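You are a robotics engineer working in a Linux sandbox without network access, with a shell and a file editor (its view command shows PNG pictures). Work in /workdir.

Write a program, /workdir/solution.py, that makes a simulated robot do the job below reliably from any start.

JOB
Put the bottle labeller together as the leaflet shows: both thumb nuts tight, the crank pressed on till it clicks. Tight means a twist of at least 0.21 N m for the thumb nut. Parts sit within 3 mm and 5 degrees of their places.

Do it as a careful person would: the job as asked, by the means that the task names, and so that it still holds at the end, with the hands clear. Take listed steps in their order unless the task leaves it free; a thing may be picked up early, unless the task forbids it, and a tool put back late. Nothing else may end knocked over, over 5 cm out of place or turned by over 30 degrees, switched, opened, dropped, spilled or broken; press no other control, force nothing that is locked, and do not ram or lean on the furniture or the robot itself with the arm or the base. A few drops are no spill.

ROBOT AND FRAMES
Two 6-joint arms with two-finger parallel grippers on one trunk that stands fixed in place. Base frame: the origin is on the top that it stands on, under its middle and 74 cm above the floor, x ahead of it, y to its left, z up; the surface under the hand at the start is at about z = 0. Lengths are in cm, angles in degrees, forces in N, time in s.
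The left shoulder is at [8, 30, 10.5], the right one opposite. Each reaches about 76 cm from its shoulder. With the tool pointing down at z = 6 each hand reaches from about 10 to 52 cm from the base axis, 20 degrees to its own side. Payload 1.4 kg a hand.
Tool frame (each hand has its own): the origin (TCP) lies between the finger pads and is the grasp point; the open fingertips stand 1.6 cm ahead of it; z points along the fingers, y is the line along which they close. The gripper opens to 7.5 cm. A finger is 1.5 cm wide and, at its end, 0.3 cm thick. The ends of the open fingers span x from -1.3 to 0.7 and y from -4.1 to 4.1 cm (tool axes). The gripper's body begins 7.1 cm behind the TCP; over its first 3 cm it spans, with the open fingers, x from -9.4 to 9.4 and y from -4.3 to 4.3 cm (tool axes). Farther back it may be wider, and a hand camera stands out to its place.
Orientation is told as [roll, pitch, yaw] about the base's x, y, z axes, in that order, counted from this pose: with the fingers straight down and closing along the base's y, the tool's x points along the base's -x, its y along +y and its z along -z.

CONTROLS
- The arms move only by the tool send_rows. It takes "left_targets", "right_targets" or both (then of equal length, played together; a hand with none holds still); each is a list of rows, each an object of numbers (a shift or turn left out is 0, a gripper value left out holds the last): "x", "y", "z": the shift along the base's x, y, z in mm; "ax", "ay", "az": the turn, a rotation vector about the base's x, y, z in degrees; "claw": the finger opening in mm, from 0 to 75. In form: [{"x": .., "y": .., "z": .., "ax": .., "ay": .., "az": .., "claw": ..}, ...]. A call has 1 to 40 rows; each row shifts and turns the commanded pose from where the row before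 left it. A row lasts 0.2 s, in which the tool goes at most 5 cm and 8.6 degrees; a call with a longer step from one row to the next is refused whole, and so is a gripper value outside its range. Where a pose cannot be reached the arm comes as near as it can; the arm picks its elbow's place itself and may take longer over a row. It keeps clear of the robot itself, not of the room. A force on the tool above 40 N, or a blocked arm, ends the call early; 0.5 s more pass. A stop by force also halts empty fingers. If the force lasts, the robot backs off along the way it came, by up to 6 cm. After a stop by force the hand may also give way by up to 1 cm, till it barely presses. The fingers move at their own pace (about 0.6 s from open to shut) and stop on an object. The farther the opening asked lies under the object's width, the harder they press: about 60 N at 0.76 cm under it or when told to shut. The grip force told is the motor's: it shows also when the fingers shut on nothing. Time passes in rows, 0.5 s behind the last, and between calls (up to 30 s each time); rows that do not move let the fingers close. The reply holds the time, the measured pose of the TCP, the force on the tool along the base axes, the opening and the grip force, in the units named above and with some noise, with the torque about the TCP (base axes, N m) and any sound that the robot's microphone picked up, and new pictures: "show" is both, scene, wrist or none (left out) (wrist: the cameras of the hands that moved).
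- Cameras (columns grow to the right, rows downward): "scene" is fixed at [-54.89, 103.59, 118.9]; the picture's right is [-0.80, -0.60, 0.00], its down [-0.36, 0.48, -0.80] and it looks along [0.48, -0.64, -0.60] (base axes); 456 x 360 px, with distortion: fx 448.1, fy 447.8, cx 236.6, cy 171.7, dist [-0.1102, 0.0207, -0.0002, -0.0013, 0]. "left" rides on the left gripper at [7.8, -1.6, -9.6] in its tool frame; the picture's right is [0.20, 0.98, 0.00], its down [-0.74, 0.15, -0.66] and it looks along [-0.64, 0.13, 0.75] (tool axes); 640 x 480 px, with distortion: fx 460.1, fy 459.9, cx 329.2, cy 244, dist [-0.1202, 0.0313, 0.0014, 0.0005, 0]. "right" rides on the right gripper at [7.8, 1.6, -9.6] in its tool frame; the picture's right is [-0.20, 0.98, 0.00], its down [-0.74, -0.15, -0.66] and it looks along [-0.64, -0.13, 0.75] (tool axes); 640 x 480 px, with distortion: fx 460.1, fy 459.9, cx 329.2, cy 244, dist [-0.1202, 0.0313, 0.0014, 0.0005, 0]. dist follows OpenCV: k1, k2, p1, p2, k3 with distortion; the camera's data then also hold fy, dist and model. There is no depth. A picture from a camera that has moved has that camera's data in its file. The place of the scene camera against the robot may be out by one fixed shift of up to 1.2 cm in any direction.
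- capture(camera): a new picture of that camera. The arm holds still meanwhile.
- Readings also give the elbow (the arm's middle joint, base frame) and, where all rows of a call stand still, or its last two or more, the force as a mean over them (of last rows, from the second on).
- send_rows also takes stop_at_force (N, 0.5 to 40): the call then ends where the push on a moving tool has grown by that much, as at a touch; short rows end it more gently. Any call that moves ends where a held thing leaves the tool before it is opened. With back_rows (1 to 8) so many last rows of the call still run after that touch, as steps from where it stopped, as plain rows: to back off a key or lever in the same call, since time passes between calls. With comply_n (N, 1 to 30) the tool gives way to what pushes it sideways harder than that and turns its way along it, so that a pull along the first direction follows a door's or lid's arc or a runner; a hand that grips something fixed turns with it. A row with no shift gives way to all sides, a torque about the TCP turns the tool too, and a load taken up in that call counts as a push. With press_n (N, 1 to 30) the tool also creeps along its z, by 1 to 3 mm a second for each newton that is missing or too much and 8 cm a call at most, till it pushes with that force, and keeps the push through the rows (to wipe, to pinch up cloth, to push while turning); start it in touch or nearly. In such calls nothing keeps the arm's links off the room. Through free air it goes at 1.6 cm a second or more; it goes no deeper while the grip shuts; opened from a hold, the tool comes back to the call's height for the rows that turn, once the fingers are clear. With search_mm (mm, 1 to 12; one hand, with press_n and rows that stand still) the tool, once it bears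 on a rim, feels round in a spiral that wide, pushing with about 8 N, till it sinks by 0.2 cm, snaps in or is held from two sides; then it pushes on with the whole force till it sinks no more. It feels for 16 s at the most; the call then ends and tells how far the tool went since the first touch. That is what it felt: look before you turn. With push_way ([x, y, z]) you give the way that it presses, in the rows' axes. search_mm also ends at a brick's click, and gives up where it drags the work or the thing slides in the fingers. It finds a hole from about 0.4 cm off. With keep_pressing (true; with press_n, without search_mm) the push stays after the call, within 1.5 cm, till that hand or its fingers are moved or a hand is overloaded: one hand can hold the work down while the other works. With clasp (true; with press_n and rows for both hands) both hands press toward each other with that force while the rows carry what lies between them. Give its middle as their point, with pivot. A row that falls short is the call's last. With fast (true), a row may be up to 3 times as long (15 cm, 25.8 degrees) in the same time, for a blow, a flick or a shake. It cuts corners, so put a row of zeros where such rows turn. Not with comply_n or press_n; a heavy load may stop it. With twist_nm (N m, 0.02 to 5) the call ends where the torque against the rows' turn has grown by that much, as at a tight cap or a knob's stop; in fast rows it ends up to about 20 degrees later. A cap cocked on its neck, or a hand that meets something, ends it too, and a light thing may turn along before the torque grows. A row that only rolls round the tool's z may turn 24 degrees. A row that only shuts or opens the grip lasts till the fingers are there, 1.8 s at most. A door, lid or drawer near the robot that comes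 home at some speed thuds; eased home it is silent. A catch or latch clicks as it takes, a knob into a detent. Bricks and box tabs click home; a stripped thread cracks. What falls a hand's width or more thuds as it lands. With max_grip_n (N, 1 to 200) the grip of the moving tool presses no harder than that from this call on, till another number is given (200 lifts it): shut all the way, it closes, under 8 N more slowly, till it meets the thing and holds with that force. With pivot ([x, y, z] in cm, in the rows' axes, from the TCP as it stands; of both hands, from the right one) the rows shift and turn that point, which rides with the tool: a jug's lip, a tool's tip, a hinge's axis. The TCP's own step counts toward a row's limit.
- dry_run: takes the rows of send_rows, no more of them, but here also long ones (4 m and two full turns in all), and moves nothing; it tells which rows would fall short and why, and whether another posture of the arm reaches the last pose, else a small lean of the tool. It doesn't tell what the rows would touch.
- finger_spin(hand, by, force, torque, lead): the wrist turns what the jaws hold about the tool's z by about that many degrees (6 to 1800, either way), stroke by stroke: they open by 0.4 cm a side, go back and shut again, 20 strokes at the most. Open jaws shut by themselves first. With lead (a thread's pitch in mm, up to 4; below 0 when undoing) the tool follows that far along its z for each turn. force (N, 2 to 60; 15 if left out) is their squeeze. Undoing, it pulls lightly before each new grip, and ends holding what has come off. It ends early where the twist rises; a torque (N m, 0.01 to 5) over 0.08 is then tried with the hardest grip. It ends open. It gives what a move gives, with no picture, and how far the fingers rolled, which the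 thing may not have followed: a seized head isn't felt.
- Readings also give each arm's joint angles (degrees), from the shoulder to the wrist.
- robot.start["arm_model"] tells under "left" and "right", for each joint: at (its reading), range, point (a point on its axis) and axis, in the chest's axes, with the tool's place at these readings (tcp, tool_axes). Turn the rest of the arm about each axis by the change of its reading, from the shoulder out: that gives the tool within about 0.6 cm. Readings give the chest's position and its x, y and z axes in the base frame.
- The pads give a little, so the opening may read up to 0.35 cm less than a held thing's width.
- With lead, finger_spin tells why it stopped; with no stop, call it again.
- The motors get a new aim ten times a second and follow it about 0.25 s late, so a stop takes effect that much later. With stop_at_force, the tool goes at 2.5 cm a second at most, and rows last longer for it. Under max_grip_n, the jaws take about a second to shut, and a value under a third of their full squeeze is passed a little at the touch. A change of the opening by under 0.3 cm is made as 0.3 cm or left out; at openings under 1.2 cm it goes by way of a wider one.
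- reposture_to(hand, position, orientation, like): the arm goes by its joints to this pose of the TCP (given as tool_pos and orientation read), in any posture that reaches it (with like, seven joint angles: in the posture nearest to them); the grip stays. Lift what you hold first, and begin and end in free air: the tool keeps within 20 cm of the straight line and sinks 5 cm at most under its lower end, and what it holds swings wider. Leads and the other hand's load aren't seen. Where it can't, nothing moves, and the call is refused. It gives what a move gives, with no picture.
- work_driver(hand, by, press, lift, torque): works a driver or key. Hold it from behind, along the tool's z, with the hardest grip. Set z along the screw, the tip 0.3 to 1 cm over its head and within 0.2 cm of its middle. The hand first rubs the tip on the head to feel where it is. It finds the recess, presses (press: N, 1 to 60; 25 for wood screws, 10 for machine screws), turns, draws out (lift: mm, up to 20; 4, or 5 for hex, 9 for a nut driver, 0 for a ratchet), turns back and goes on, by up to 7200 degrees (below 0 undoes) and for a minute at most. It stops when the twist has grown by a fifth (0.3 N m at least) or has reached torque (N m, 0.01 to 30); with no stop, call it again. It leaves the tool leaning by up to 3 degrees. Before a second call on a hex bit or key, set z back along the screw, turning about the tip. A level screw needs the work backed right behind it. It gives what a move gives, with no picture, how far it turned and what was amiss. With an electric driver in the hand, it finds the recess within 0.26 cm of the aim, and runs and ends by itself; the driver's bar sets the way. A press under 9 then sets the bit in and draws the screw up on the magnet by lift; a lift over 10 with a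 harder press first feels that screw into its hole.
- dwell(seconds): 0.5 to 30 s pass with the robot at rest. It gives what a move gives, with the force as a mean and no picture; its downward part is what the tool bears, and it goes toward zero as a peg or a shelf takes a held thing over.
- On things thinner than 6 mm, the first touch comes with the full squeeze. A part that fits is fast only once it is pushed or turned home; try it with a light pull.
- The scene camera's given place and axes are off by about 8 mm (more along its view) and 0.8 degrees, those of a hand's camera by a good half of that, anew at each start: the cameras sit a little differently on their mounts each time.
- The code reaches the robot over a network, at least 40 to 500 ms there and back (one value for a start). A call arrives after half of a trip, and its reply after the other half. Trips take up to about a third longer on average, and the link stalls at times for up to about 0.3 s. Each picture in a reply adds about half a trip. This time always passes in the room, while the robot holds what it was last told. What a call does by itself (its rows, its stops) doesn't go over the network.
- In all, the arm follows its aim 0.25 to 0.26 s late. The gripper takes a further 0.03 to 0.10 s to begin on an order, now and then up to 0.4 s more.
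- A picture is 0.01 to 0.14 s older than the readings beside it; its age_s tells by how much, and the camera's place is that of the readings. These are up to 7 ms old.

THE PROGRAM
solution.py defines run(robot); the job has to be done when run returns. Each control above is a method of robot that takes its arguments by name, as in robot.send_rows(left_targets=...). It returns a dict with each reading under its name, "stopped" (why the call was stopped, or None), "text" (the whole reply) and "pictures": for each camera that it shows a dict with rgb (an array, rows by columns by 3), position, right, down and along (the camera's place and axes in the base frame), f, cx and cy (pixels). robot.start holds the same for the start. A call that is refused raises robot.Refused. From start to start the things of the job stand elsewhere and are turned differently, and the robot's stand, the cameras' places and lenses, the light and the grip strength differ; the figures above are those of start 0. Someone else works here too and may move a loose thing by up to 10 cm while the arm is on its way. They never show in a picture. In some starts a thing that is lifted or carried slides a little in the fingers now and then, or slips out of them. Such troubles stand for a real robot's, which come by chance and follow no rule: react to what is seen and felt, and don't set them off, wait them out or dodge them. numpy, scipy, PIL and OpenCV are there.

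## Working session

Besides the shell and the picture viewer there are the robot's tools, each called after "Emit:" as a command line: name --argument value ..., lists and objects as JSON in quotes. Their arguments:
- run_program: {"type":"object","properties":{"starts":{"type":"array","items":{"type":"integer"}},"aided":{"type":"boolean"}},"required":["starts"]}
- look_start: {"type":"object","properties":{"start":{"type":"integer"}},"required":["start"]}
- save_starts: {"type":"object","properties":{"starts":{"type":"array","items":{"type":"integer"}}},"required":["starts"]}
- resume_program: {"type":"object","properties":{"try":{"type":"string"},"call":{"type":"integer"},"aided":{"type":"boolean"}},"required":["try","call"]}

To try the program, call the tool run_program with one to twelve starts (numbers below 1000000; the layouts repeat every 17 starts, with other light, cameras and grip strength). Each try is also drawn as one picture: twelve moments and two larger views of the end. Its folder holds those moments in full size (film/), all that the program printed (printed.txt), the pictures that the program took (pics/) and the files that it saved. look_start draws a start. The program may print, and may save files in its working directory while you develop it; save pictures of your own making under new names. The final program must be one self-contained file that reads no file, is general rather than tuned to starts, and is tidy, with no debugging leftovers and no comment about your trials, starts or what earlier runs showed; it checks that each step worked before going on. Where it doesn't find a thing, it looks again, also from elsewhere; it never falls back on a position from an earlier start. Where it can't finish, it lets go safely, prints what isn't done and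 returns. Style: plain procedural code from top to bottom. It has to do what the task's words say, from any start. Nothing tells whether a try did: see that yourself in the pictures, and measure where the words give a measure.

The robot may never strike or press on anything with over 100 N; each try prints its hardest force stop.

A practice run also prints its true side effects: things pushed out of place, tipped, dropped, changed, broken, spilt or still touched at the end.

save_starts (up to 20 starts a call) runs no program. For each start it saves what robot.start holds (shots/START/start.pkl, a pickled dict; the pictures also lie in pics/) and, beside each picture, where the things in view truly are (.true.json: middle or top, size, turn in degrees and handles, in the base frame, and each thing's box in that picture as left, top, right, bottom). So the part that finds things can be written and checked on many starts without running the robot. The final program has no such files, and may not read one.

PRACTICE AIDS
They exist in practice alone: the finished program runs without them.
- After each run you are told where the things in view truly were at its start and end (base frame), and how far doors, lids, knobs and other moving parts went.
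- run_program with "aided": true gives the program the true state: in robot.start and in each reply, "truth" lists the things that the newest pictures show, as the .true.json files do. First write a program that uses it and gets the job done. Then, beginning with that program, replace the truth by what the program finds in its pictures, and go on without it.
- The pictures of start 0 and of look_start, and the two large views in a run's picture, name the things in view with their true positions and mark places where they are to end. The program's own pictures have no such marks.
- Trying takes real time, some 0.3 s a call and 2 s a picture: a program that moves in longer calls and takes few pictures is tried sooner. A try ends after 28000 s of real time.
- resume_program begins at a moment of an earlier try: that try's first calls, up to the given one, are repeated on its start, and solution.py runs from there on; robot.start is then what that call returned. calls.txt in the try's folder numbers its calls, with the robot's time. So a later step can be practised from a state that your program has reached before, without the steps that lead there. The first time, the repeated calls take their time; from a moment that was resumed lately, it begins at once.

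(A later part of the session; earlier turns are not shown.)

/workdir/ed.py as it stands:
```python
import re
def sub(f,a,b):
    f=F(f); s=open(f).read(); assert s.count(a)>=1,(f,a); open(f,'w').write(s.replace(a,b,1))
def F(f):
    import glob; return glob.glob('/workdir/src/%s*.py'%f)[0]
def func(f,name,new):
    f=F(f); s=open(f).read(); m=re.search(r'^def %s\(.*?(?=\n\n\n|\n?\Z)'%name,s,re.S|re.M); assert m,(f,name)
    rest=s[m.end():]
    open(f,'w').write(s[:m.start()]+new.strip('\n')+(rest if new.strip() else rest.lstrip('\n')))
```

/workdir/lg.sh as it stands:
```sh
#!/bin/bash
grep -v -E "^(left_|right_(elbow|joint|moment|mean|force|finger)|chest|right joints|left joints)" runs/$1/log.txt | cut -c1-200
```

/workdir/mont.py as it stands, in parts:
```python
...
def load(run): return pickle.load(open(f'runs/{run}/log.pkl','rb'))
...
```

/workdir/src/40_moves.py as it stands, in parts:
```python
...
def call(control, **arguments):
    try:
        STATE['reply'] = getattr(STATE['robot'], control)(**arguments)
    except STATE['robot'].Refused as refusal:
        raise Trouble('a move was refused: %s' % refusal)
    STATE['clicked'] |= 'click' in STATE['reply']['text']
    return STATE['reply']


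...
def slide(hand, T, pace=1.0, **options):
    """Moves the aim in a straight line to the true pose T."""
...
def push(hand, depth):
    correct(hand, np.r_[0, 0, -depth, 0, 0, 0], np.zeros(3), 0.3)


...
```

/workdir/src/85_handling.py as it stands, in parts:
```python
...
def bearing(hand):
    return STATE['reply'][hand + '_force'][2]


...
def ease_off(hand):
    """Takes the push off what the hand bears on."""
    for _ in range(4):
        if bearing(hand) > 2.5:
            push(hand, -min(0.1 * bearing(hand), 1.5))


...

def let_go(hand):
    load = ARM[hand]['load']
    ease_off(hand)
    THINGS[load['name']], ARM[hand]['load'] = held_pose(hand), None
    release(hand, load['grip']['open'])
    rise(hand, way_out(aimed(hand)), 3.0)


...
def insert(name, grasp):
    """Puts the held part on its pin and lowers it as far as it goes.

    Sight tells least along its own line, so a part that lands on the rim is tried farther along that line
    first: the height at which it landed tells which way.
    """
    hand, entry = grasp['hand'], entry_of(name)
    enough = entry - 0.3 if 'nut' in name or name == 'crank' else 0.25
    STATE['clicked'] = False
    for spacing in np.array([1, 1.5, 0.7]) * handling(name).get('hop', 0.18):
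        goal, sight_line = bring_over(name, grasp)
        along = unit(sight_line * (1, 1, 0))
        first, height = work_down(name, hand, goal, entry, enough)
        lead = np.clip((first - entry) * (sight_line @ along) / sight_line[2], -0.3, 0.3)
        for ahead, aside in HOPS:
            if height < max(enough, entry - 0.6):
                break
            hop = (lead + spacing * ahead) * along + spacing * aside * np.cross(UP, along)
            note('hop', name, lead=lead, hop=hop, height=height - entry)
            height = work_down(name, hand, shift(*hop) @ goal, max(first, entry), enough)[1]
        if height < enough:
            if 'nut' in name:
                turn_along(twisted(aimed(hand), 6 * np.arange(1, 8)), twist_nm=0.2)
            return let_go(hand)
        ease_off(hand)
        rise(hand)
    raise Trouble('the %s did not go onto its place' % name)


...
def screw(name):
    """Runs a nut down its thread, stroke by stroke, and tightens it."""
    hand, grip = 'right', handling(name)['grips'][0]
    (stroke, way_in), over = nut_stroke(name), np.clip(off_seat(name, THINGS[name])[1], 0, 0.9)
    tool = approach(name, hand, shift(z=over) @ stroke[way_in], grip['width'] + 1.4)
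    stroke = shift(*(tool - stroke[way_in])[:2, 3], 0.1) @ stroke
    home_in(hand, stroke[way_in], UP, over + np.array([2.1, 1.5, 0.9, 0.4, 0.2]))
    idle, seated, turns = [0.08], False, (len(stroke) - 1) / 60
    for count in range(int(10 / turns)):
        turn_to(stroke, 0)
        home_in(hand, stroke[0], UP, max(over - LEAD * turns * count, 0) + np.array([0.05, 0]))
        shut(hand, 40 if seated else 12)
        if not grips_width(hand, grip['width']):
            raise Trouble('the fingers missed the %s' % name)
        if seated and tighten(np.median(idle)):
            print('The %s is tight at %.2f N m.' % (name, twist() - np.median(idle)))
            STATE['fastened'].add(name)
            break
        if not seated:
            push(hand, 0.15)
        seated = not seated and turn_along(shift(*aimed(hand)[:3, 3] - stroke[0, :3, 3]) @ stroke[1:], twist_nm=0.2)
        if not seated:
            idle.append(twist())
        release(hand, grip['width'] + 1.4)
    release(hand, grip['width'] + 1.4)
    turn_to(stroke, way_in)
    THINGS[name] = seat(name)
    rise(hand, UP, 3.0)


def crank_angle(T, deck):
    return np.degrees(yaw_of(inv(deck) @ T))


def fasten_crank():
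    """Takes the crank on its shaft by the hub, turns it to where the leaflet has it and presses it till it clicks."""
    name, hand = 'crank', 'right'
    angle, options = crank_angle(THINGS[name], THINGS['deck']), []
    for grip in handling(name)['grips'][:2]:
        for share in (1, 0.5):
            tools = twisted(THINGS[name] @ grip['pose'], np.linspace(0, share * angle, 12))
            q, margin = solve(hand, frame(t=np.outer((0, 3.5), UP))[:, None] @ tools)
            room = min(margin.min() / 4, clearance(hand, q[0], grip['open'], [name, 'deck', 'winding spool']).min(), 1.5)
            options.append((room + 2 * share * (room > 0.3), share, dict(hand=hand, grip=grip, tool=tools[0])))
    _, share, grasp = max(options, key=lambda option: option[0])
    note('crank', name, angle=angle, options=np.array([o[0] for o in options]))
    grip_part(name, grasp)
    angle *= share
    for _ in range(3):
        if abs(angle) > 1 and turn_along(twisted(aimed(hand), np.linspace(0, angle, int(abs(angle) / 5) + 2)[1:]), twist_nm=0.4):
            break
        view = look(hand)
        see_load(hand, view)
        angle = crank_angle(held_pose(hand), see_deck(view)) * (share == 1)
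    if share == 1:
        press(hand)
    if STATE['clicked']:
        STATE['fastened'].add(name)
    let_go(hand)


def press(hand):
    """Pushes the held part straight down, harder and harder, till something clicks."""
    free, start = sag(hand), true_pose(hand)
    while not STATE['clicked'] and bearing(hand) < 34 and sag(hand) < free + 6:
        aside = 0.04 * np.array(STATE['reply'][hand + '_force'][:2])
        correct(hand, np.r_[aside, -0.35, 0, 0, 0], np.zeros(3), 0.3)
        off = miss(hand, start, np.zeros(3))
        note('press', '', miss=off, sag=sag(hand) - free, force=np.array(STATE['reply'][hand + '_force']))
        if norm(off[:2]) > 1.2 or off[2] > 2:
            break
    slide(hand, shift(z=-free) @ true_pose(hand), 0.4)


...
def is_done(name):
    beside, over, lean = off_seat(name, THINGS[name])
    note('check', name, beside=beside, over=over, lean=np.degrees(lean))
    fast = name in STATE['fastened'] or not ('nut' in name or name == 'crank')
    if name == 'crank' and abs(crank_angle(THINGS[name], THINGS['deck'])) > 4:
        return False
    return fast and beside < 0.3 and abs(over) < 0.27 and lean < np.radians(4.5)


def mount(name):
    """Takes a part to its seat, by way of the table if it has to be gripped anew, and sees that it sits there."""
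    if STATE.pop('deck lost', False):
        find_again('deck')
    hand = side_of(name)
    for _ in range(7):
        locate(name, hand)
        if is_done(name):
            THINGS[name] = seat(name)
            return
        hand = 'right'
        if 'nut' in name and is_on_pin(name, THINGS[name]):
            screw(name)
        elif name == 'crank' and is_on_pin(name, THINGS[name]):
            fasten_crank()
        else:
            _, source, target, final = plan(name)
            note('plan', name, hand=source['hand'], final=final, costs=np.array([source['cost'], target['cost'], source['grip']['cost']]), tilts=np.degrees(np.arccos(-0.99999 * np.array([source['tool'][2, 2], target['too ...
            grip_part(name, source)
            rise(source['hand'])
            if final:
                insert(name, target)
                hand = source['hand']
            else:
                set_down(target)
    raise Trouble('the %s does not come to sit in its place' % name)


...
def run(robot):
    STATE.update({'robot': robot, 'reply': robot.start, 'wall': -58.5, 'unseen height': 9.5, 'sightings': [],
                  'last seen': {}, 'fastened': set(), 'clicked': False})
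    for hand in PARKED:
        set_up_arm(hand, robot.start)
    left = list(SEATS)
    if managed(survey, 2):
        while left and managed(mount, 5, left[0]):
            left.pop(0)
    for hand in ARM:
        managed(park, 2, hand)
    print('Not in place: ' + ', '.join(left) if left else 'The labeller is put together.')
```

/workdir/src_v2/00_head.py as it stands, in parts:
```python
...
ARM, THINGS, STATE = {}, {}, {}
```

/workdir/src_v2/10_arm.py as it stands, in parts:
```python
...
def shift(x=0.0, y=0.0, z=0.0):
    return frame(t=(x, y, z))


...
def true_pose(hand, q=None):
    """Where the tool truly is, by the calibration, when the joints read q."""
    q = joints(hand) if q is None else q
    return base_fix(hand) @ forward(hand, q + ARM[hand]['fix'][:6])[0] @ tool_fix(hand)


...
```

```bash
cd /workdir; ./lg.sh 012_start1 | grep -v -E " (lower|over|follow) " | head -120
```

```text
1363   2566 mount crank real=0.00
1369   2581 locate crank score=0.55 moved=[-0.3 0.1 0.9 1.5 2.8 0.0] pic0
1369   2581 check crank beside=23.02 over=-7.32 lean=89.02
1369   2581 plan crank hand=right final=False costs=[0.82 0.74 0.00] tilts=[6.05 6.05] at=[37.94 -43.74 1.83]
1374   2588 approach crank score=0.47 moved=[0.4 -0.1 0.2 -0.2 0.0 0.4] pic3
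1381   2595 closed crank width=2.04 off=[0.06 0.00 -0.13] force=53.40
1384   2605 load crank share=0.58 count=157 all=[0.58 0.48 0.37 0.29 0.23 0.53 0.52 0.30] moved=[-0.9 0.3 0.6 0.3 0.8 0.2] pic4
1400   2636 locate crank score=0.50 moved=[0.5 -0.9 1.8 0.9 0.4 0.9] pic5
1400   2636 check crank beside=22.53 over=-7.91 lean=90.05
1400   2636 plan crank hand=right final=True costs=[1.02 0.94 2.50] tilts=[28.72 62.00] at=[17.99 -8.07 1.31]
1405   2641 approach crank score=0.56 moved=[1.1 0.3 -1.9 -0.3 0.1 -0.0] pic8
1412   2649 closed crank width=1.44 off=[0.04 0.00 0.01] force=53.60
1418   2666 load crank share=0.63 count=95 all=[0.39 0.30 0.63 0.31 0.24 0.29 0.46 0.34] moved=[-4.1 -0.5 2.2 0.1 0.7 -0.0] pic9
1418   2666 deck deck share=0.59 count=209 moved=[0.5 -0.3 0.0 -0.0 0.0 -0.1] pic9
1421   2668 load crank share=0.65 count=92 all=[0.65 0.42 0.34 0.25 0.25 0.31 0.40 0.21] moved=[-0.1 -0.1 0.1 0.1 0.1 0.0] pic10
1421   2668 deck deck share=0.54 count=210 moved=[0.2 -0.3 0.0 -0.0 0.0 -0.0] pic10
1439   2692 pinned crank free=0.61 score=0.40 off=[0.18 0.20 0.10]
1439   2692 locate crank score=0.61 moved=[2.0 -0.3 0.6 -1.0 5.9 0.2] pic11
1439   2692 check crank beside=0.18 over=0.20 lean=5.59
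1439   2692 crank crank angle=-0.10 options=[2.74 1.74 -11.19 -11.18]
1444   2702 approach crank score=0.63 moved=[-0.4 -1.8 0.1 0.5 0.0 -0.1] pic14
1451   2709 closed crank width=2.29 off=[0.01 -0.00 0.08] force=52.90
1452   2709 load crank share=0.65 count=144 all=[0.65 0.36 0.46 0.42 0.41 0.48 0.40 0.37] moved=[-0.3 -0.2 0.5 0.0 0.9 -0.2] pic15
1452   2709 deck deck share=0.65 count=139 moved=[-0.8 -1.0 -0.4 -0.0 0.0 0.1] pic15
1453   2709 load crank share=0.65 count=144 all=[0.65 0.38 0.45 0.43 0.40 0.48 0.47 0.41] moved=[-0.4 -0.1 0.5 -0.0 -0.2 -0.2] pic16
1453   2709 deck deck share=0.63 count=139 moved=[-0.8 -1.0 -0.5 -0.1 0.0 0.1] pic16
1454   2709 load crank share=0.65 count=144 all=[0.65 0.37 0.44 0.42 0.41 0.46 0.46 0.34] moved=[-0.2 -0.0 0.2 -0.0 -0.2 -0.1] pic17
1454   2709 deck deck share=0.63 count=139 moved=[-0.8 -1.0 -0.5 -0.1 0.0 0.1] pic17
1455   2711 press  miss=[-0.2 -0.5 0.5 -0.0 0.2 -0.0] sag=0.30 force=[3.00 0.50 4.10]
1456   2712 press  miss=[-0.8 -0.2 1.6 -0.0 0.2 -0.0] sag=0.54 force=[0.60 1.20 3.70]
1457   2713 press  miss=[-0.7 -0.7 2.1 -0.1 0.4 0.0] sag=0.84 force=[2.50 1.90 6.10]
1458   2714 press  miss=[-0.5 -0.8 2.1 -0.1 0.5 -0.1] sag=1.19 force=[2.80 1.50 7.40]
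1459   2715 press  miss=[-0.5 -0.9 2.4 -0.1 0.5 -0.1] sag=1.51 force=[2.70 0.30 8.70]
1460   2716 press  miss=[-0.8 -0.6 2.8 -0.1 0.6 0.0] sag=1.82 force=[0.80 1.40 10.40]
1461   2717 press  miss=[-0.5 -1.4 3.1 -0.2 0.8 -0.1] sag=2.14 force=[2.40 0.50 11.90]
1462   2718 press  miss=[-0.6 -1.3 3.5 -0.2 0.8 -0.1] sag=2.45 force=[2.20 0.20 12.80]
1463   2719 press  miss=[-0.5 -1.1 3.9 -0.4 1.1 -0.1] sag=2.76 force=[1.70 -0.30 13.50]
1464   2720 press  miss=[-0.5 -1.2 4.3 -0.4 1.1 -0.1] sag=3.07 force=[2.00 -0.60 16.90]
1465   2721 press  miss=[-0.6 -1.0 4.4 -0.4 1.2 -0.1] sag=3.41 force=[2.20 0.40 17.30]
1466 ! {'heard': 'snap'}
1466   2722 press  miss=[-0.8 -1.0 5.3 -0.4 1.3 -0.1] sag=3.67 force=[1.70 -0.20 18.70]
1467   2723 press  miss=[-0.7 -0.8 5.6 -0.5 1.4 0.0] sag=3.99 force=[0.80 0.50 20.70]
1468   2724 press  miss=[-0.5 -1.0 5.8 -0.5 1.5 0.0] sag=4.32 force=[1.00 0.20 20.90]
1469   2725 press  miss=[-0.5 -0.8 6.2 -0.6 1.6 0.0] sag=4.63 force=[1.30 -0.50 24.00]
1470   2726 press  miss=[-0.5 -0.1 6.6 -0.6 1.8 0.0] sag=4.94 force=[1.80 0.80 25.50]
1471   2727 press  miss=[-0.2 -0.6 6.9 -0.6 1.7 0.0] sag=5.26 force=[0.60 -0.10 26.00]
1472   2728 press  miss=[0.2 -0.3 7.7 -0.6 1.7 0.0] sag=5.53 force=[0.40 -0.30 28.60]
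1473   2729 press  miss=[1.0 -0.5 8.3 -0.6 1.6 0.0] sag=5.82 force=[0.50 0.20 28.90]
1474   2730 press  miss=[0.8 -0.1 8.7 -0.6 1.6 0.1] sag=6.13 force=[0.70 -0.50 30.30]
1486   2757 pinned crank free=0.51 score=0.56 off=[0.03 -0.28 0.02]
1486   2757 locate crank score=0.56 moved=[-0.9 1.8 3.5 -0.8 -4.0 0.3] pic18
1486   2757 check crank beside=0.04 over=-0.01 lean=0.14
1486   2757 crank crank angle=0.42 options=[3.50 2.50 -11.15 -11.15]
1491   2766 approach crank score=0.63 moved=[-0.5 -0.5 -0.3 0.2 -0.1 -0.2] pic21
1498   2774 closed crank width=2.29 off=[0.00 -0.00 -0.00] force=52.90
1499   2774 load crank share=0.61 count=130 all=[0.61 0.40 0.42 0.40 0.44 0.53 0.48 0.36] moved=[0.3 -0.2 0.1 0.0 0.9 0.2] pic22
1499   2774 deck deck share=0.61 count=135 moved=[-0.9 0.1 -0.7 -0.0 -0.0 -0.0] pic22
1500   2774 load crank share=0.58 count=142 all=[0.58 0.38 0.46 0.39 0.46 0.51 0.43 0.41] moved=[-0.1 0.0 0.1 0.0 -0.0 0.1] pic23
1500   2774 deck deck share=0.60 count=135 moved=[-1.0 0.1 -0.8 -0.0 -0.0 0.0] pic23
1501   2774 load crank share=0.59 count=142 all=[0.59 0.40 0.45 0.38 0.44 0.52 0.46 0.40] moved=[-0.0 0.0 0.0 0.0 -0.0 0.1] pic24
1501   2774 deck deck share=0.60 count=135 moved=[-0.9 0.1 -0.8 -0.0 -0.0 -0.0] pic24
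1502   2776 press  miss=[-0.3 -0.3 0.1 -0.0 0.1 -0.0] sag=0.34 force=[1.90 0.70 1.90]
1503   2777 press  miss=[-0.3 -0.3 0.2 -0.0 0.1 -0.0] sag=0.68 force=[3.40 1.00 5.10]
1504   2778 press  miss=[-0.3 -0.7 0.5 -0.1 0.2 -0.1] sag=1.00 force=[3.60 0.90 6.60]
1505   2779 press  miss=[-0.3 -0.6 0.9 -0.1 0.2 -0.0] sag=1.31 force=[1.70 1.40 7.00]
1506   2780 press  miss=[-0.4 -0.6 1.3 -0.1 0.3 -0.0] sag=1.62 force=[2.40 1.60 10.00]
1507   2781 press  miss=[-0.4 -0.7 1.5 -0.1 0.3 -0.0] sag=1.95 force=[2.50 0.90 12.10]
1508   2782 press  miss=[-0.5 -0.8 1.6 -0.1 0.4 -0.0] sag=2.29 force=[1.30 0.10 12.90]
1509   2783 press  miss=[-0.6 -0.4 1.8 -0.2 0.6 -0.0] sag=2.62 force=[2.30 1.30 13.60]
1510   2784 press  miss=[-0.6 -0.7 2.1 -0.2 0.7 -0.0] sag=2.94 force=[0.90 0.30 15.60]
1511   2785 press  miss=[-0.4 -1.1 2.3 -0.3 0.8 -0.1] sag=3.27 force=[2.00 -0.40 17.10]
1512   2786 press  miss=[-0.6 -0.8 2.5 -0.3 0.8 -0.0] sag=3.60 force=[1.50 0.30 19.80]
1513   2787 press  miss=[-0.7 -0.8 3.1 -0.4 1.0 -0.0] sag=3.89 force=[0.10 0.20 20.00]
1514   2788 press  miss=[-0.6 -0.7 3.3 -0.5 1.5 -0.0] sag=4.22 force=[0.80 0.00 21.50]
1515   2789 press  miss=[-0.8 -0.5 3.7 -0.5 1.5 0.1] sag=4.53 force=[0.10 0.00 24.00]
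1516   2790 press  miss=[-0.8 -0.5 3.6 -0.5 1.7 0.1] sag=4.89 force=[0.20 -0.90 25.00]
1517   2791 press  miss=[-0.5 -0.5 4.1 -0.6 1.7 0.1] sag=5.19 force=[-0.30 -0.50 26.50]
1518   2792 press  miss=[0.5 -0.3 5.4 -0.6 1.8 0.1] sag=5.41 force=[-0.30 -0.80 27.50]
1519   2793 press  miss=[0.7 0.0 5.9 -0.8 2.0 0.1] sag=5.71 force=[-2.00 0.30 29.10]
1520   2794 press  miss=[1.0 -0.3 8.0 -0.8 2.0 0.1] sag=5.85 force=[-1.40 -0.50 29.90]
1521   2795 press  miss=[1.2 -0.4 9.4 -1.0 2.3 0.0] sag=6.06 force=[-2.40 0.20 29.60]
1532   2818 pinned crank free=0.54 score=0.52 off=[0.06 -0.02 0.02]
1532   2818 locate crank score=0.52 moved=[1.1 -0.0 0.9 -1.4 2.9 1.0] pic25
1532   2818 check crank beside=0.02 over=0.02 lean=0.09
1532   2818 crank crank angle=0.80 options=[3.50 2.50 -11.22 -11.22]
1537   2829 approach crank score=0.62 moved=[-0.8 1.2 -0.8 0.2 -0.2 -0.0] pic28
1544   2836 closed crank width=2.29 off=[0.01 -0.00 -0.12] force=52.60
1545   2836 load crank share=0.63 count=128 all=[0.63 0.39 0.41 0.42 0.43 0.52 0.47 0.39] moved=[0.3 -0.3 -0.1 0.1 0.6 0.2] pic29
1545   2836 deck deck share=0.58 count=137 moved=[-0.9 1.7 -1.0 -0.1 0.0 0.1] pic29
1546   2836 load crank share=0.62 count=142 all=[0.62 0.40 0.45 0.41 0.47 0.51 0.44 0.42] moved=[-0.5 -0.0 0.4 -0.0 -0.3 0.0] pic30
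1546   2836 deck deck share=0.58 count=137 moved=[-0.9 1.7 -1.0 -0.1 0.0 0.1] pic30
1547   2836 load crank share=0.63 count=142 all=[0.63 0.40 0.43 0.42 0.45 0.50 0.45 0.42] moved=[-0.3 -0.1 0.2 0.0 -0.2 -0.1] pic31
1547   2836 deck deck share=0.58 count=137 moved=[-0.9 1.7 -1.0 -0.1 0.0 0.1] pic31
1548   2838 press  miss=[-0.3 -0.1 0.4 -0.0 0.1 -0.0] sag=0.31 force=[3.10 0.20 4.70]
1549   2839 press  miss=[-0.3 -0.2 0.5 -0.0 0.1 -0.0] sag=0.65 force=[2.60 0.50 5.00]
1550   2840 press  miss=[-0.3 -0.3 0.8 -0.0 0.1 -0.0] sag=0.97 force=[2.70 -0.60 5.60]
1551   2841 press  miss=[-0.4 -0.1 1.1 -0.0 0.2 -0.0] sag=1.29 force=[2.90 0.50 7.30]
1552   2842 press  miss=[-0.5 0.2 1.4 -0.1 0.3 -0.0] sag=1.61 force=[2.80 -0.30 10.20]
1553   2843 press  miss=[-0.8 0.8 1.9 -0.1 0.4 0.1] sag=1.91 force=[2.10 0.50 13.00]
1554   2844 press  miss=[-0.8 0.5 2.1 -0.1 0.4 0.1] sag=2.24 force=[2.90 1.30 12.90]
1555   2845 press  miss=[-0.8 0.4 2.3 -0.1 0.4 -0.0] sag=2.57 force=[1.70 0.40 13.50]
1556   2846 press  miss=[-0.7 0.3 2.1 -0.3 0.6 -0.0] sag=2.94 force=[1.10 -0.10 14.80]
1557   2847 press  miss=[-0.8 0.3 2.3 -0.3 0.7 -0.0] sag=3.27 force=[1.10 1.10 18.60]
1558   2848 press  miss=[-0.7 0.2 2.7 -0.4 1.0 -0.0] sag=3.58 force=[0.00 -0.50 17.90]
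1559   2849 press  miss=[-0.8 0.5 3.1 -0.4 1.3 0.1] sag=3.89 force=[1.30 -0.70 18.40]
1560   2850 press  miss=[-0.9 0.7 3.5 -0.5 1.4 0.1] sag=4.20 force=[-0.50 -0.10 21.90]
1561   2851 press  miss=[-0.7 0.2 3.8 -0.5 1.7 0.1] sag=4.52 force=[-0.30 0.40 23.60]
1562   2852 press  miss=[-0.8 0.3 4.1 -0.6 1.9 0.1] sag=4.84 force=[-0.40 -0.10 25.10]
1563   2853 press  miss=[-0.3 0.1 4.6 -0.7 2.1 0.1] sag=5.14 force=[0.00 0.30 26.30]
1564   2855 press  miss=[0.3 0.3 5.4 -0.7 2.0 0.1] sag=5.41 force=[-1.00 0.00 27.30]
1565   2856 press  miss=[0.7 0.3 6.2 -0.7 2.2 0.1] sag=5.68 force=[-0.40 0.20 28.60]
1566   2857 press  miss=[1.0 0.5 8.7 -0.8 2.3 0.1] sag=5.78 force=[-1.50 -1.00 29.20]
1567   2858 press  miss=[0.9 0.7 9.6 -0.8 2.3 0.1] sag=6.04 force=[-2.00 -0.50 31.10]
1578   2880 pinned crank free=0.55 score=0.53 off=[0.09 -0.05 0.01]
1578   2880 locate crank score=0.53 moved=[0.8 -0.5 1.7 -0.9 3.6 0.2] pic32
1578   2880 check crank beside=0.02 over=0.05 lean=0.17
1578   2880 crank crank angle=0.67 options=[3.50 2.50 -11.16 -11.16]
1583   2892 approach crank score=0.60 moved=[-0.5 1.2 -0.7 0.1 -0.2 -0.0] pic35
1590   2899 closed crank width=2.29 off=[-0.07 0.00 -0.08] force=52.70
1591   2899 load crank share=0.59 count=139 all=[0.59 0.40 0.44 0.42 0.44 0.51 0.48 0.34] moved=[-0.8 -0.1 0.4 -0.1 -0.5 0.3] pic36
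```

View /workdir/runs/012_start1/film.png

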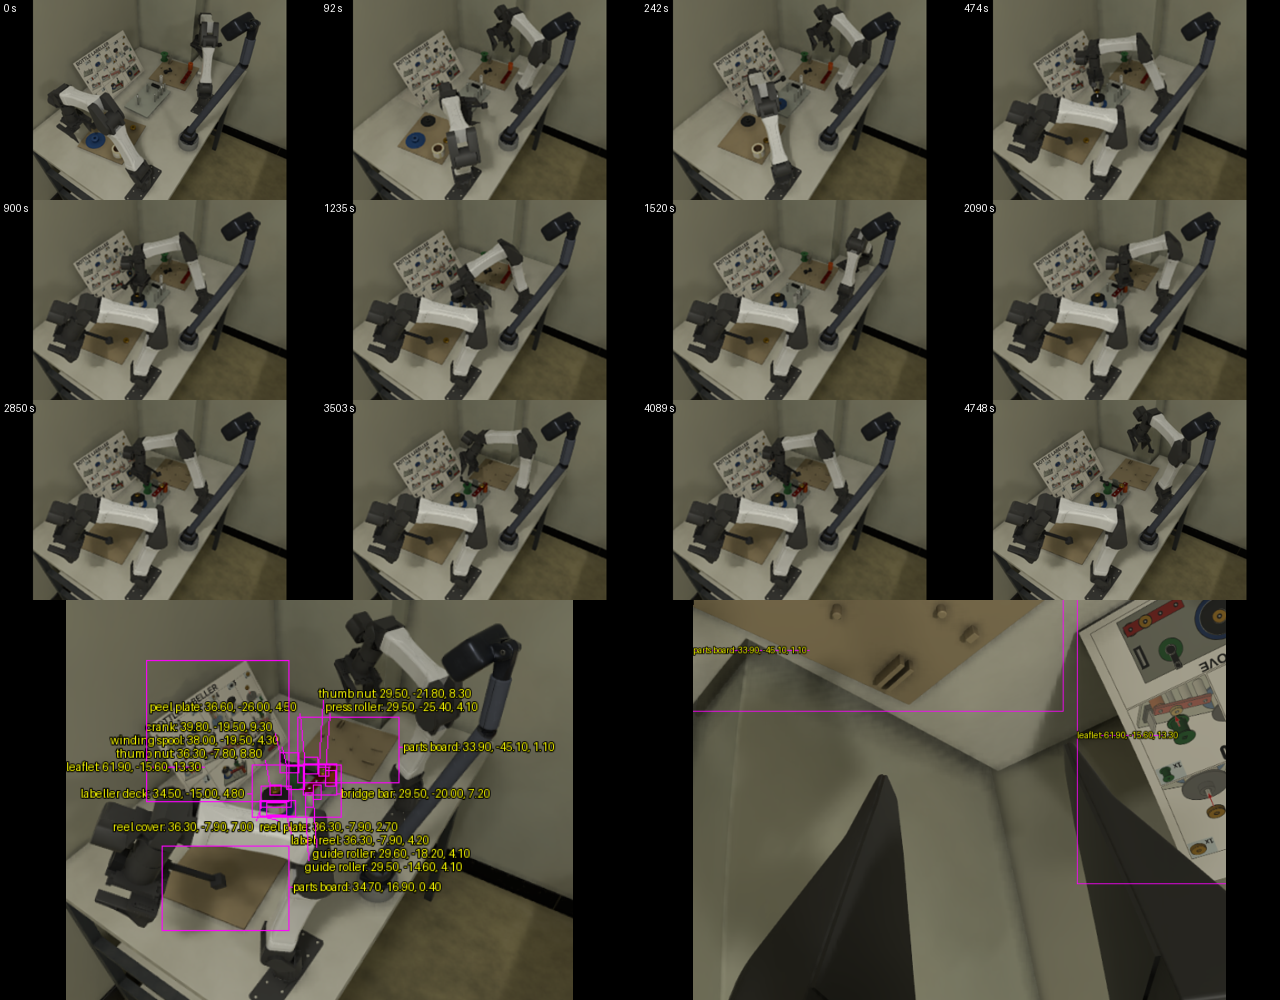

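```bash
cd /workdir && grep -h "heard" runs/*/log.txt | sed 's/^ *[0-9]* //' | cut -c1-160 | sort | uniq -c; python - <<'E'
import pickle
D=pickle.load(open('runs/012_start1/dev.pkl','rb'))
for r in D['log']:
    if r['n']==1466: print(r['reply']['text']); print({k:v for k,v in r['reply'].items() if k!='text' and 'left' not in k})
E
cat runs/012_start1/printed.txt | tail -20; ls runs/012_start1
```

```text
      1 ! {'heard': 'pop'}
      2 ! {'heard': 'snap'}
time_s: 2721.9
left_tool_pos: [25.73, 43.89, 26.94]
left_orientation: [0.0, -31.7, 35.1]
left_force: [0.1, 0.2, 1.3]
left_moment: [0.02, 0.02, 0.0]
left_gripper_width: 7.51
left_finger_force: 0.1
left_joint angles: [-35.1, -17.1, 0.0, 87.3, 78.1, 89.9, -0.1]
left_elbow: [1.31, 26.69, 35.71]
right_tool_pos: [38.14, -19.13, 8.74]
right_orientation: [0.5, 1.6, 4.8]
right_force: [1.7, -0.2, 18.7]
right_moment: [-0.13, -0.03, 0.03]
right_gripper_width: 2.29
right_finger_force: 53.2
right_joint angles: [16.7, 26.1, 0.0, 81.2, 74.1, 89.1, 12.0]
right_elbow: [19.09, -26.1, 34.18]
right joints allow a turn about the tool's z of: [110.0, -130.0]
chest position: [-0.0, -0.0, 10.5]
chest axes: [[1.0, 0.0, 0.0002], [0.0, 1.0, -0.0001], [-0.0002, 0.0001, 1.0]]
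heard: snap
{'stopped': None, 'time_s': 2721.9, 'right_tool_pos': [38.14, -19.13, 8.74], 'right_orientation': [0.5, 1.6, 4.8], 'right_force': [1.7, -0.2, 18.7], 'right_moment': [-0.13, -0.03, 0.03], 'right_gripper_width': 2.29, 'right_finger_force': 53.2, 'right_joint angles': [16.7, 26.1, 0.0, 81.2, 74.1, 89.1, 12.0], 'right_elbow': [19.09, -26.1, 34.18], "right joints allow a turn about the tool's z of": [110.0, -130.0], 'chest position': [-0.0, -0.0, 10.5], 'chest axes': [[1.0, 0.0, 0.0002], [0.0, 1.0, -0.0001], [-0.0002, 0.0001, 1.0]], 'heard': 'snap'}
the crank does not come to sit in its place
the crank does not come to sit in its place
the crank does not come to sit in its place
the crank does not come to sit in its place
the crank does not come to sit in its place
left ['crank']
real 2074 s, 2978 calls, 242 pics
calls.txt
dev.pkl
film
film.png
log.txt
pics
printed.txt
solution.py
```

```bash
cd /workdir && grep -n "heard" runs/*/log.txt | cut -c1-160; n=$(grep -n "pop" runs/012_start1/log.txt | head -1 | cut -d: -f1); sed -n "$((n-22)),$((n+50))p" runs/012_start1/log.txt | cut -c1-170
```

```text
runs/012_start1/log.txt:58:1466 ! {'heard': 'snap'}
runs/012_start1/log.txt:858:2551 ! {'heard': 'pop'}
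runs/012_start1/log.txt:859:2553 ! {'heard': 'snap'}
2530   4142 load crank share=0.64 count=141 all=[0.64 0.36 0.45 0.40 0.45 0.48 0.45 0.42] moved=[-0.2 0.0 0.2 -0.0 -0.1 0.0] pic178
2530   4142 deck deck share=0.59 count=136 moved=[-0.3 0.2 -0.2 -0.1 -0.0 -0.0] pic178
2531   4144 press  miss=[-0.2 -0.6 0.3 -0.0 0.1 -0.1] sag=0.32 force=[1.90 -0.10 3.50]
2532   4145 press  miss=[-0.2 -0.6 0.5 -0.0 0.1 -0.1] sag=0.65 force=[1.20 0.80 5.00]
2533   4146 press  miss=[-0.4 -0.3 0.7 -0.1 0.2 -0.0] sag=0.98 force=[2.20 1.60 6.70]
2534   4147 press  miss=[-0.6 -0.1 1.3 -0.0 0.2 -0.0] sag=1.27 force=[0.60 0.20 8.10]
2535   4148 press  miss=[-0.4 -0.9 1.5 -0.1 0.2 -0.1] sag=1.60 force=[1.70 0.70 10.50]
2536   4149 press  miss=[-0.4 -1.1 1.8 -0.1 0.2 -0.1] sag=1.92 force=[1.90 0.20 15.30]
2537   4150 press  miss=[-0.5 -0.9 2.0 -0.1 0.2 -0.1] sag=2.25 force=[1.80 1.00 14.40]
2538   4151 press  miss=[-0.6 -0.8 2.1 -0.1 0.3 -0.1] sag=2.59 force=[1.50 0.90 15.60]
2539   4152 press  miss=[-0.7 -0.6 2.4 -0.1 0.5 -0.1] sag=2.91 force=[1.40 0.20 18.20]
2540   4153 press  miss=[-0.6 -1.0 2.7 -0.3 0.8 -0.1] sag=3.23 force=[1.30 -1.10 19.30]
2541   4154 press  miss=[-0.7 -0.8 2.8 -0.3 0.8 -0.1] sag=3.57 force=[0.50 0.00 20.50]
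2542   4155 press  miss=[-0.7 -0.9 3.1 -0.4 1.1 -0.1] sag=3.89 force=[-0.30 -0.60 21.80]
2543   4156 press  miss=[-0.8 -0.5 3.7 -0.5 1.5 -0.0] sag=4.18 force=[0.90 0.00 22.60]
2544   4157 press  miss=[-0.9 -0.4 4.0 -0.5 1.6 -0.0] sag=4.50 force=[0.40 -0.50 25.60]
2545   4158 press  miss=[-0.4 -0.5 4.5 -0.5 1.6 -0.0] sag=4.80 force=[-0.10 0.30 26.20]
2546   4159 press  miss=[0.3 -0.3 5.6 -0.5 1.6 -0.0] sag=5.04 force=[-0.20 -0.60 27.10]
2547   4160 press  miss=[0.7 0.1 6.1 -0.5 1.7 -0.0] sag=5.34 force=[-1.00 0.80 28.60]
2548   4161 press  miss=[0.9 -0.4 8.1 -0.5 1.7 -0.0] sag=5.49 force=[-1.30 -0.50 29.20]
2549   4162 press  miss=[0.8 0.0 9.4 -0.6 2.0 0.1] sag=5.71 force=[0.10 0.60 31.00]
2550   4163 press  miss=[0.9 -0.2 9.6 -0.6 2.1 0.1] sag=6.04 force=[-0.10 0.30 33.40]
2551 ! {'heard': 'pop'}
2553 ! {'heard': 'snap'}
2561   4184 follow deck share=0.52 count=401 moved=[-0.7 1.0 0.9 -0.0 0.0 0.0]
2561   4184 follow right board share=0.62 count=227 moved=[-0.1 0.8 0.4 0.0 -0.0 -0.2]
2561   4184 pinned crank free=0.53 score=0.47 off=[0.05 -0.02 0.03]
2561   4184 locate crank score=0.47 moved=[1.1 -1.3 0.0 -1.0 4.0 0.1] pic179
2561   4184 check crank beside=0.02 over=0.01 lean=0.08
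2561   4184 crank crank angle=0.51 options=[3.50 2.50 -11.11 -11.11]
2566   4194 approach crank score=0.61 moved=[-0.7 0.1 -0.6 0.1 -0.2 -0.0] pic182
2573   4201 closed crank width=2.29 off=[-0.09 -0.00 -0.26] force=53.00
2574   4201 load crank share=0.61 count=142 all=[0.61 0.37 0.46 0.37 0.43 0.51 0.44 0.42] moved=[-0.4 -0.2 0.3 -0.0 0.3 0.2] pic183
2574   4201 deck deck share=0.59 count=135 moved=[-0.6 -0.2 -0.4 -0.1 0.0 0.1] pic183
2575   4201 load crank share=0.62 count=128 all=[0.62 0.37 0.45 0.40 0.41 0.51 0.44 0.44] moved=[0.1 -0.0 -0.0 0.0 0.1 0.0] pic184
2575   4201 deck deck share=0.60 count=135 moved=[-0.6 -0.2 -0.4 -0.1 0.0 0.1] pic184
2576   4201 load crank share=0.60 count=140 all=[0.60 0.37 0.45 0.39 0.41 0.49 0.46 0.41] moved=[-0.0 0.0 0.0 0.0 -0.0 0.0] pic185
2576   4201 deck deck share=0.61 count=135 moved=[-0.6 -0.2 -0.4 -0.1 0.0 0.1] pic185
2577   4203 press  miss=[-0.4 -0.1 0.2 -0.0 0.1 -0.0] sag=0.33 force=[1.10 -0.10 0.60]
2578   4204 press  miss=[-0.4 -0.1 0.4 -0.0 0.1 -0.0] sag=0.66 force=[1.90 -0.20 3.10]
2579   4205 press  miss=[-0.3 -0.6 0.7 -0.0 0.2 -0.0] sag=0.98 force=[2.00 0.30 5.20]
2580   4206 press  miss=[-0.6 0.2 1.0 -0.0 0.3 0.1] sag=1.30 force=[3.80 1.50 7.40]
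2581   4207 press  miss=[-0.6 0.0 1.1 -0.0 0.3 0.1] sag=1.64 force=[2.50 0.70 8.60]
2582   4208 press  miss=[-0.6 -0.2 1.3 -0.0 0.4 -0.0] sag=1.97 force=[3.40 0.30 9.60]
2583   4209 press  miss=[-0.7 0.2 1.6 -0.0 0.4 0.1] sag=2.29 force=[0.50 1.30 11.50]
2584   4210 press  miss=[-0.5 -0.5 1.9 -0.1 0.6 -0.0] sag=2.61 force=[2.10 0.30 12.20]
2585   4212 press  miss=[-0.6 -0.6 2.1 -0.1 0.6 -0.0] sag=2.94 force=[1.70 0.30 15.00]
2586   4212 press  miss=[-0.6 -0.3 2.4 -0.2 1.0 -0.0] sag=3.26 force=[1.30 1.10 16.20]
2587   4214 press  miss=[-0.7 -0.1 2.6 -0.2 1.0 -0.0] sag=3.59 force=[0.90 -0.80 17.50]
2588   4214 press  miss=[-0.7 0.0 2.9 -0.3 1.3 0.1] sag=3.91 force=[1.90 0.30 19.90]
2589   4216 press  miss=[-0.7 -0.1 3.2 -0.3 1.3 -0.0] sag=4.23 force=[-0.30 -0.40 22.00]
2590   4216 press  miss=[-0.8 -0.2 3.4 -0.4 1.5 0.1] sag=4.56 force=[-0.50 0.00 22.30]
2591   4218 press  miss=[-0.8 -0.1 3.8 -0.5 2.1 0.1] sag=4.87 force=[-0.60 -0.20 24.00]
2592   4219 press  miss=[-0.9 0.1 4.1 -0.6 2.2 0.1] sag=5.19 force=[-0.70 -0.80 25.40]
2593   4220 press  miss=[-0.2 -0.0 5.0 -0.7 2.3 0.1] sag=5.45 force=[-1.50 0.70 26.10]
2594   4221 press  miss=[0.7 0.2 6.0 -0.7 2.5 0.1] sag=5.70 force=[0.00 -0.30 28.10]
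2595   4222 press  miss=[0.5 -0.4 7.5 -0.7 2.4 -0.0] sag=5.90 force=[-3.00 -0.60 29.00]
2596   4223 press  miss=[0.9 0.2 9.4 -0.8 2.7 0.0] sag=6.06 force=[-1.40 -0.90 29.80]
2607   4250 follow deck share=0.62 count=416 moved=[0.5 -0.6 -0.4 0.0 -0.0 0.1]
2607   4250 follow right board share=0.69 count=231 moved=[-0.5 1.5 0.2 -0.0 0.0 -0.1]
2607   4250 follow left board share=0.91 count=184 moved=[1.0 -3.5 0.1 0.0 0.0 -0.4]
2607   4250 pinned crank free=0.54 score=0.53 off=[0.05 -0.04 0.02]
2607   4250 locate crank score=0.53 moved=[0.6 -0.3 1.4 -1.0 3.4 0.1] pic186
2607   4250 check crank beside=0.02 over=0.04 lean=0.18
2607   4250 crank crank angle=0.29 options=[3.50 2.50 -11.11 -11.11]
2612   4260 approach crank score=0.62 moved=[-0.7 -0.7 -0.6 0.0 -0.1 -0.2] pic189
2619   4267 closed crank width=2.29 off=[0.02 -0.00 -0.16] force=53.40
2620   4267 load crank share=0.60 count=142 all=[0.60 0.38 0.44 0.35 0.45 0.52 0.48 0.39] moved=[-0.3 -0.2 0.2 0.2 0.7 0.1] pic190
2620   4267 deck deck share=0.61 count=137 moved=[-0.6 -0.5 -0.3 -0.1 -0.0 -0.0] pic190
2621   4267 load crank share=0.61 count=142 all=[0.61 0.40 0.45 0.40 0.44 0.50 0.49 0.40] moved=[-0.2 -0.1 0.3 0.1 -0.2 -0.0] pic191
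2621   4267 deck deck share=0.61 count=137 moved=[-0.6 -0.6 -0.3 -0.1 -0.0 -0.0] pic191
2622   4267 load crank share=0.62 count=130 all=[0.62 0.40 0.45 0.41 0.43 0.49 0.47 0.41] moved=[0.2 0.0 -0.1 0.1 0.2 0.0] pic192
2622   4267 deck deck share=0.61 count=137 moved=[-0.6 -0.6 -0.3 -0.1 -0.0 -0.0] pic192
```

```bash
cd /workdir && python - <<'E'
from ed import *
sub('40',"""    STATE['clicked'] |= 'click' in STATE['reply']['text']
""","""    heard = str(STATE['reply'].get('heard'))
    snap, pop = max(heard.rfind('snap'), heard.rfind('click')), heard.rfind('pop')
    if snap != pop:
        STATE['clicked'] = snap > pop
""")
sub('85',"""    STATE['clicked'] = False
    for spacing""","""    for spacing""")
sub('85',"""    if STATE['clicked']:
        STATE['fastened'].add(name)
    let_go(hand)""","""    let_go(hand)""")
sub('85',"""    slide(hand, shift(z=-free) @ true_pose(hand), 0.4)
""","")
sub('85',"""    for _ in range(4):
        if bearing(hand) > 2.5:
            push(hand, -min(0.1 * bearing(hand), 1.5))""","""    for _ in range(7):
        if bearing(hand) > 3:
            push(hand, -min(0.09 * bearing(hand), 1.2))""")
sub('85',"""    fast = name in STATE['fastened'] or not ('nut' in name or name == 'crank')
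    if name == 'crank' and abs(crank_angle(THINGS[name], THINGS['deck'])) > 4:
        return False
    return fast and beside""","""    if name == 'crank' and not (STATE['clicked'] and abs(crank_angle(THINGS[name], THINGS['deck'])) < 4):
        return False
    return ('nut' not in name or name in STATE['tight']) and beside""")
sub('85',"STATE['fastened'].add(name)","STATE['tight'].add(name)")
sub('85',"'fastened': set()","'tight': set()")
E
python - <<'E'
import json,glob
for s in range(17):
    T={}
    for f in glob.glob(f'/workdir/shots/{s}/pics/*.true.json'):
        for t in json.load(open(f))['things']: T[(t['name'],tuple(t['centre']))]=t
    print(s,' ; '.join(f"{t['name']} {t['centre']} y{t['yaw']:.0f} t{t['tilt']}" for k,t in sorted(T.items()) if t['name'] in('leaflet','crank','peel plate') or t['name']=='parts board' and t['centre'][1]<0))
E
cat t17.py | head -30; cat t29.py
```

```text
0 crank [45.9, -57.9, 1.5] y-98 t94 ; leaflet [60.9, -6.9, 13.3] y-89 t0 ; parts board [32.7, -45.3, 1.1] y-87 t0 ; peel plate [40.6, -53.9, 3.6] y-87 t0
1 crank [38.6, -43.6, 1.8] y-130 t90 ; parts board [33.9, -45.1, 1.1] y-84 t0 ; peel plate [42.3, -53.4, 3.6] y-84 t0
2 crank [33.1, -52.6, 1.8] y-145 t90 ; leaflet [60.8, -10.1, 13.3] y-90 t0 ; parts board [32.1, -44.7, 1.1] y-91 t0 ; peel plate [39.4, -53.9, 3.6] y-91 t0
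3 crank [32.3, -40.1, 1.8] y-179 t90 ; leaflet [59.6, -4.7, 13.3] y-91 t0 ; parts board [34.5, -44.0, 1.1] y-90 t0 ; peel plate [42.0, -53.0, 3.6] y-90 t0
4 crank [45.0, -34.3, 1.8] y59 t90 ; leaflet [61.0, -7.5, 13.3] y-90 t0 ; parts board [34.2, -44.2, 1.1] y-91 t0 ; peel plate [41.6, -53.3, 3.6] y-91 t0
5 crank [43.1, -51.5, 1.8] y-9 t86 ; leaflet [60.8, -12.5, 13.3] y-87 t0 ; parts board [31.9, -50.3, 1.1] y-86 t0 ; peel plate [40.0, -58.8, 3.6] y-86 t0
6 crank [35.6, -52.0, 1.8] y65 t90 ; parts board [32.4, -45.0, 1.1] y-82 t0 ; peel plate [41.1, -52.8, 3.6] y-82 t0
7 crank [35.8, -44.3, 1.8] y60 t90 ; leaflet [59.6, -7.7, 13.3] y-93 t0 ; parts board [32.3, -44.3, 1.1] y-87 t0 ; peel plate [40.3, -52.9, 3.6] y-87 t0
8 crank [43.3, -40.6, 1.8] y133 t90 ; leaflet [60.3, -8.6, 13.3] y-91 t0 ; parts board [34.5, -44.0, 1.1] y-90 t0 ; peel plate [42.0, -53.0, 3.6] y-90 t0
9 crank [40.5, -31.1, 1.4] y-6 t90 ; leaflet [58.4, 1.0, 13.3] y-89 t0 ; parts board [34.5, -44.0, 1.1] y-90 t0 ; peel plate [42.0, -53.0, 3.6] y-90 t0
10 crank [37.5, -50.3, 1.8] y-48 t90 ; leaflet [61.1, 3.2, 13.3] y-90 t0 ; parts board [34.5, -44.0, 1.1] y-90 t0 ; peel plate [42.0, -53.0, 3.6] y-90 t0
11 crank [44.9, -48.8, 1.5] y9 t90 ; leaflet [58.2, -10.3, 13.3] y-94 t0 ; parts board [31.5, -47.6, 1.1] y-88 t0 ; peel plate [39.4, -56.3, 3.6] y-88 t0
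12 crank [40.7, -42.0, 1.8] y-139 t90 ; leaflet [61.8, -6.6, 13.3] y-90 t0 ; parts board [35.2, -43.2, 1.1] y-88 t0 ; peel plate [43.0, -52.0, 3.6] y-88 t0
13 crank [35.1, -54.8, 1.8] y-49 t90 ; parts board [32.6, -50.1, 1.1] y-86 t0 ; peel plate [40.7, -58.6, 3.6] y-86 t0
14 crank [34.0, -44.7, 1.8] y170 t90 ; leaflet [61.3, -7.2, 13.3] y-90 t0 ; parts board [34.7, -44.2, 1.1] y-89 t0 ; peel plate [42.3, -53.1, 3.6] y-89 t0
15 crank [25.7, -54.7, 1.5] y-94 t89 ; leaflet [60.4, -6.2, 13.3] y-85 t0 ; parts board [35.1, -43.4, 1.1] y-94 t0 ; peel plate [42.0, -52.9, 3.6] y-94 t0
16 crank [38.4, -41.7, 1.8] y-171 t90 ; leaflet [60.7, -9.6, 13.3] y-92 t0 ; parts board [34.3, -45.1, 1.1] y-90 t0 ; peel plate [41.8, -54.1, 3.6] y-90 t0
from dev import *
import time,sys
def show(m):
    c,a,b,fin=m; g=a['grip']; R=g['pose'][:3,:3]
    f=lambda x:'(%.1f tilt %.0f at %s)'%(x['cost'],np.degrees(np.arccos(-x['tool'][2,2])),x['tool'][:3,3].round())
    return '%.1f %s gc%.1f %s %s %s'%(c,a['hand'],g['cost'],f(a),f(b),'SEAT' if fin else 'relay')
if __name__=='__main__':
  for run in sys.argv[1:]:
    L,V=calibrated(run); THINGS.update(pickle.load(open(f'runs/{run}/things.pkl','rb'))); STATE['wall']=-60
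    for n in SEATS:
        for k in range(3):
            t0=time.time()
            try: m=plan(n)
            except Trouble as e: print(e); break
            print(n.ljust(15),'%.1fs'%(time.time()-t0),show(m))
            if m[3]: break
            THINGS[n]=m[2]['tool']@inv(m[2]['grip']['pose'])
        THINGS[n]=seat(n)
from t28 import *
for s in range(17):
    print(s,[(t['name'][:5],t['centre'][:2],t['yaw']) for t in layout(s) if t['name'] in('labeller deck','parts board')])
D=load_run('011_start1'); n='crank'
for h in ARM: ARM[h]['load']=None
def desc(g):
    R=g['pose'][:3,:3]; return 'z%s x%s pad%s'%(R[:,2].round(2),R[:,0].round(2),g['pose'][:3,3].round(1))
here=rate_grasps(n,THINGS[n]); there=rate_grasps(n,seat(n),True)
print(THINGS[n])
for a,b in zip(here,there):
    if np.isfinite(b['cost']) or np.isfinite(a['cost']): print(a['hand'],desc(a['grip']),'here %.1f there %.1f'%(a['cost'],b['cost']))
print(chain(n))
```

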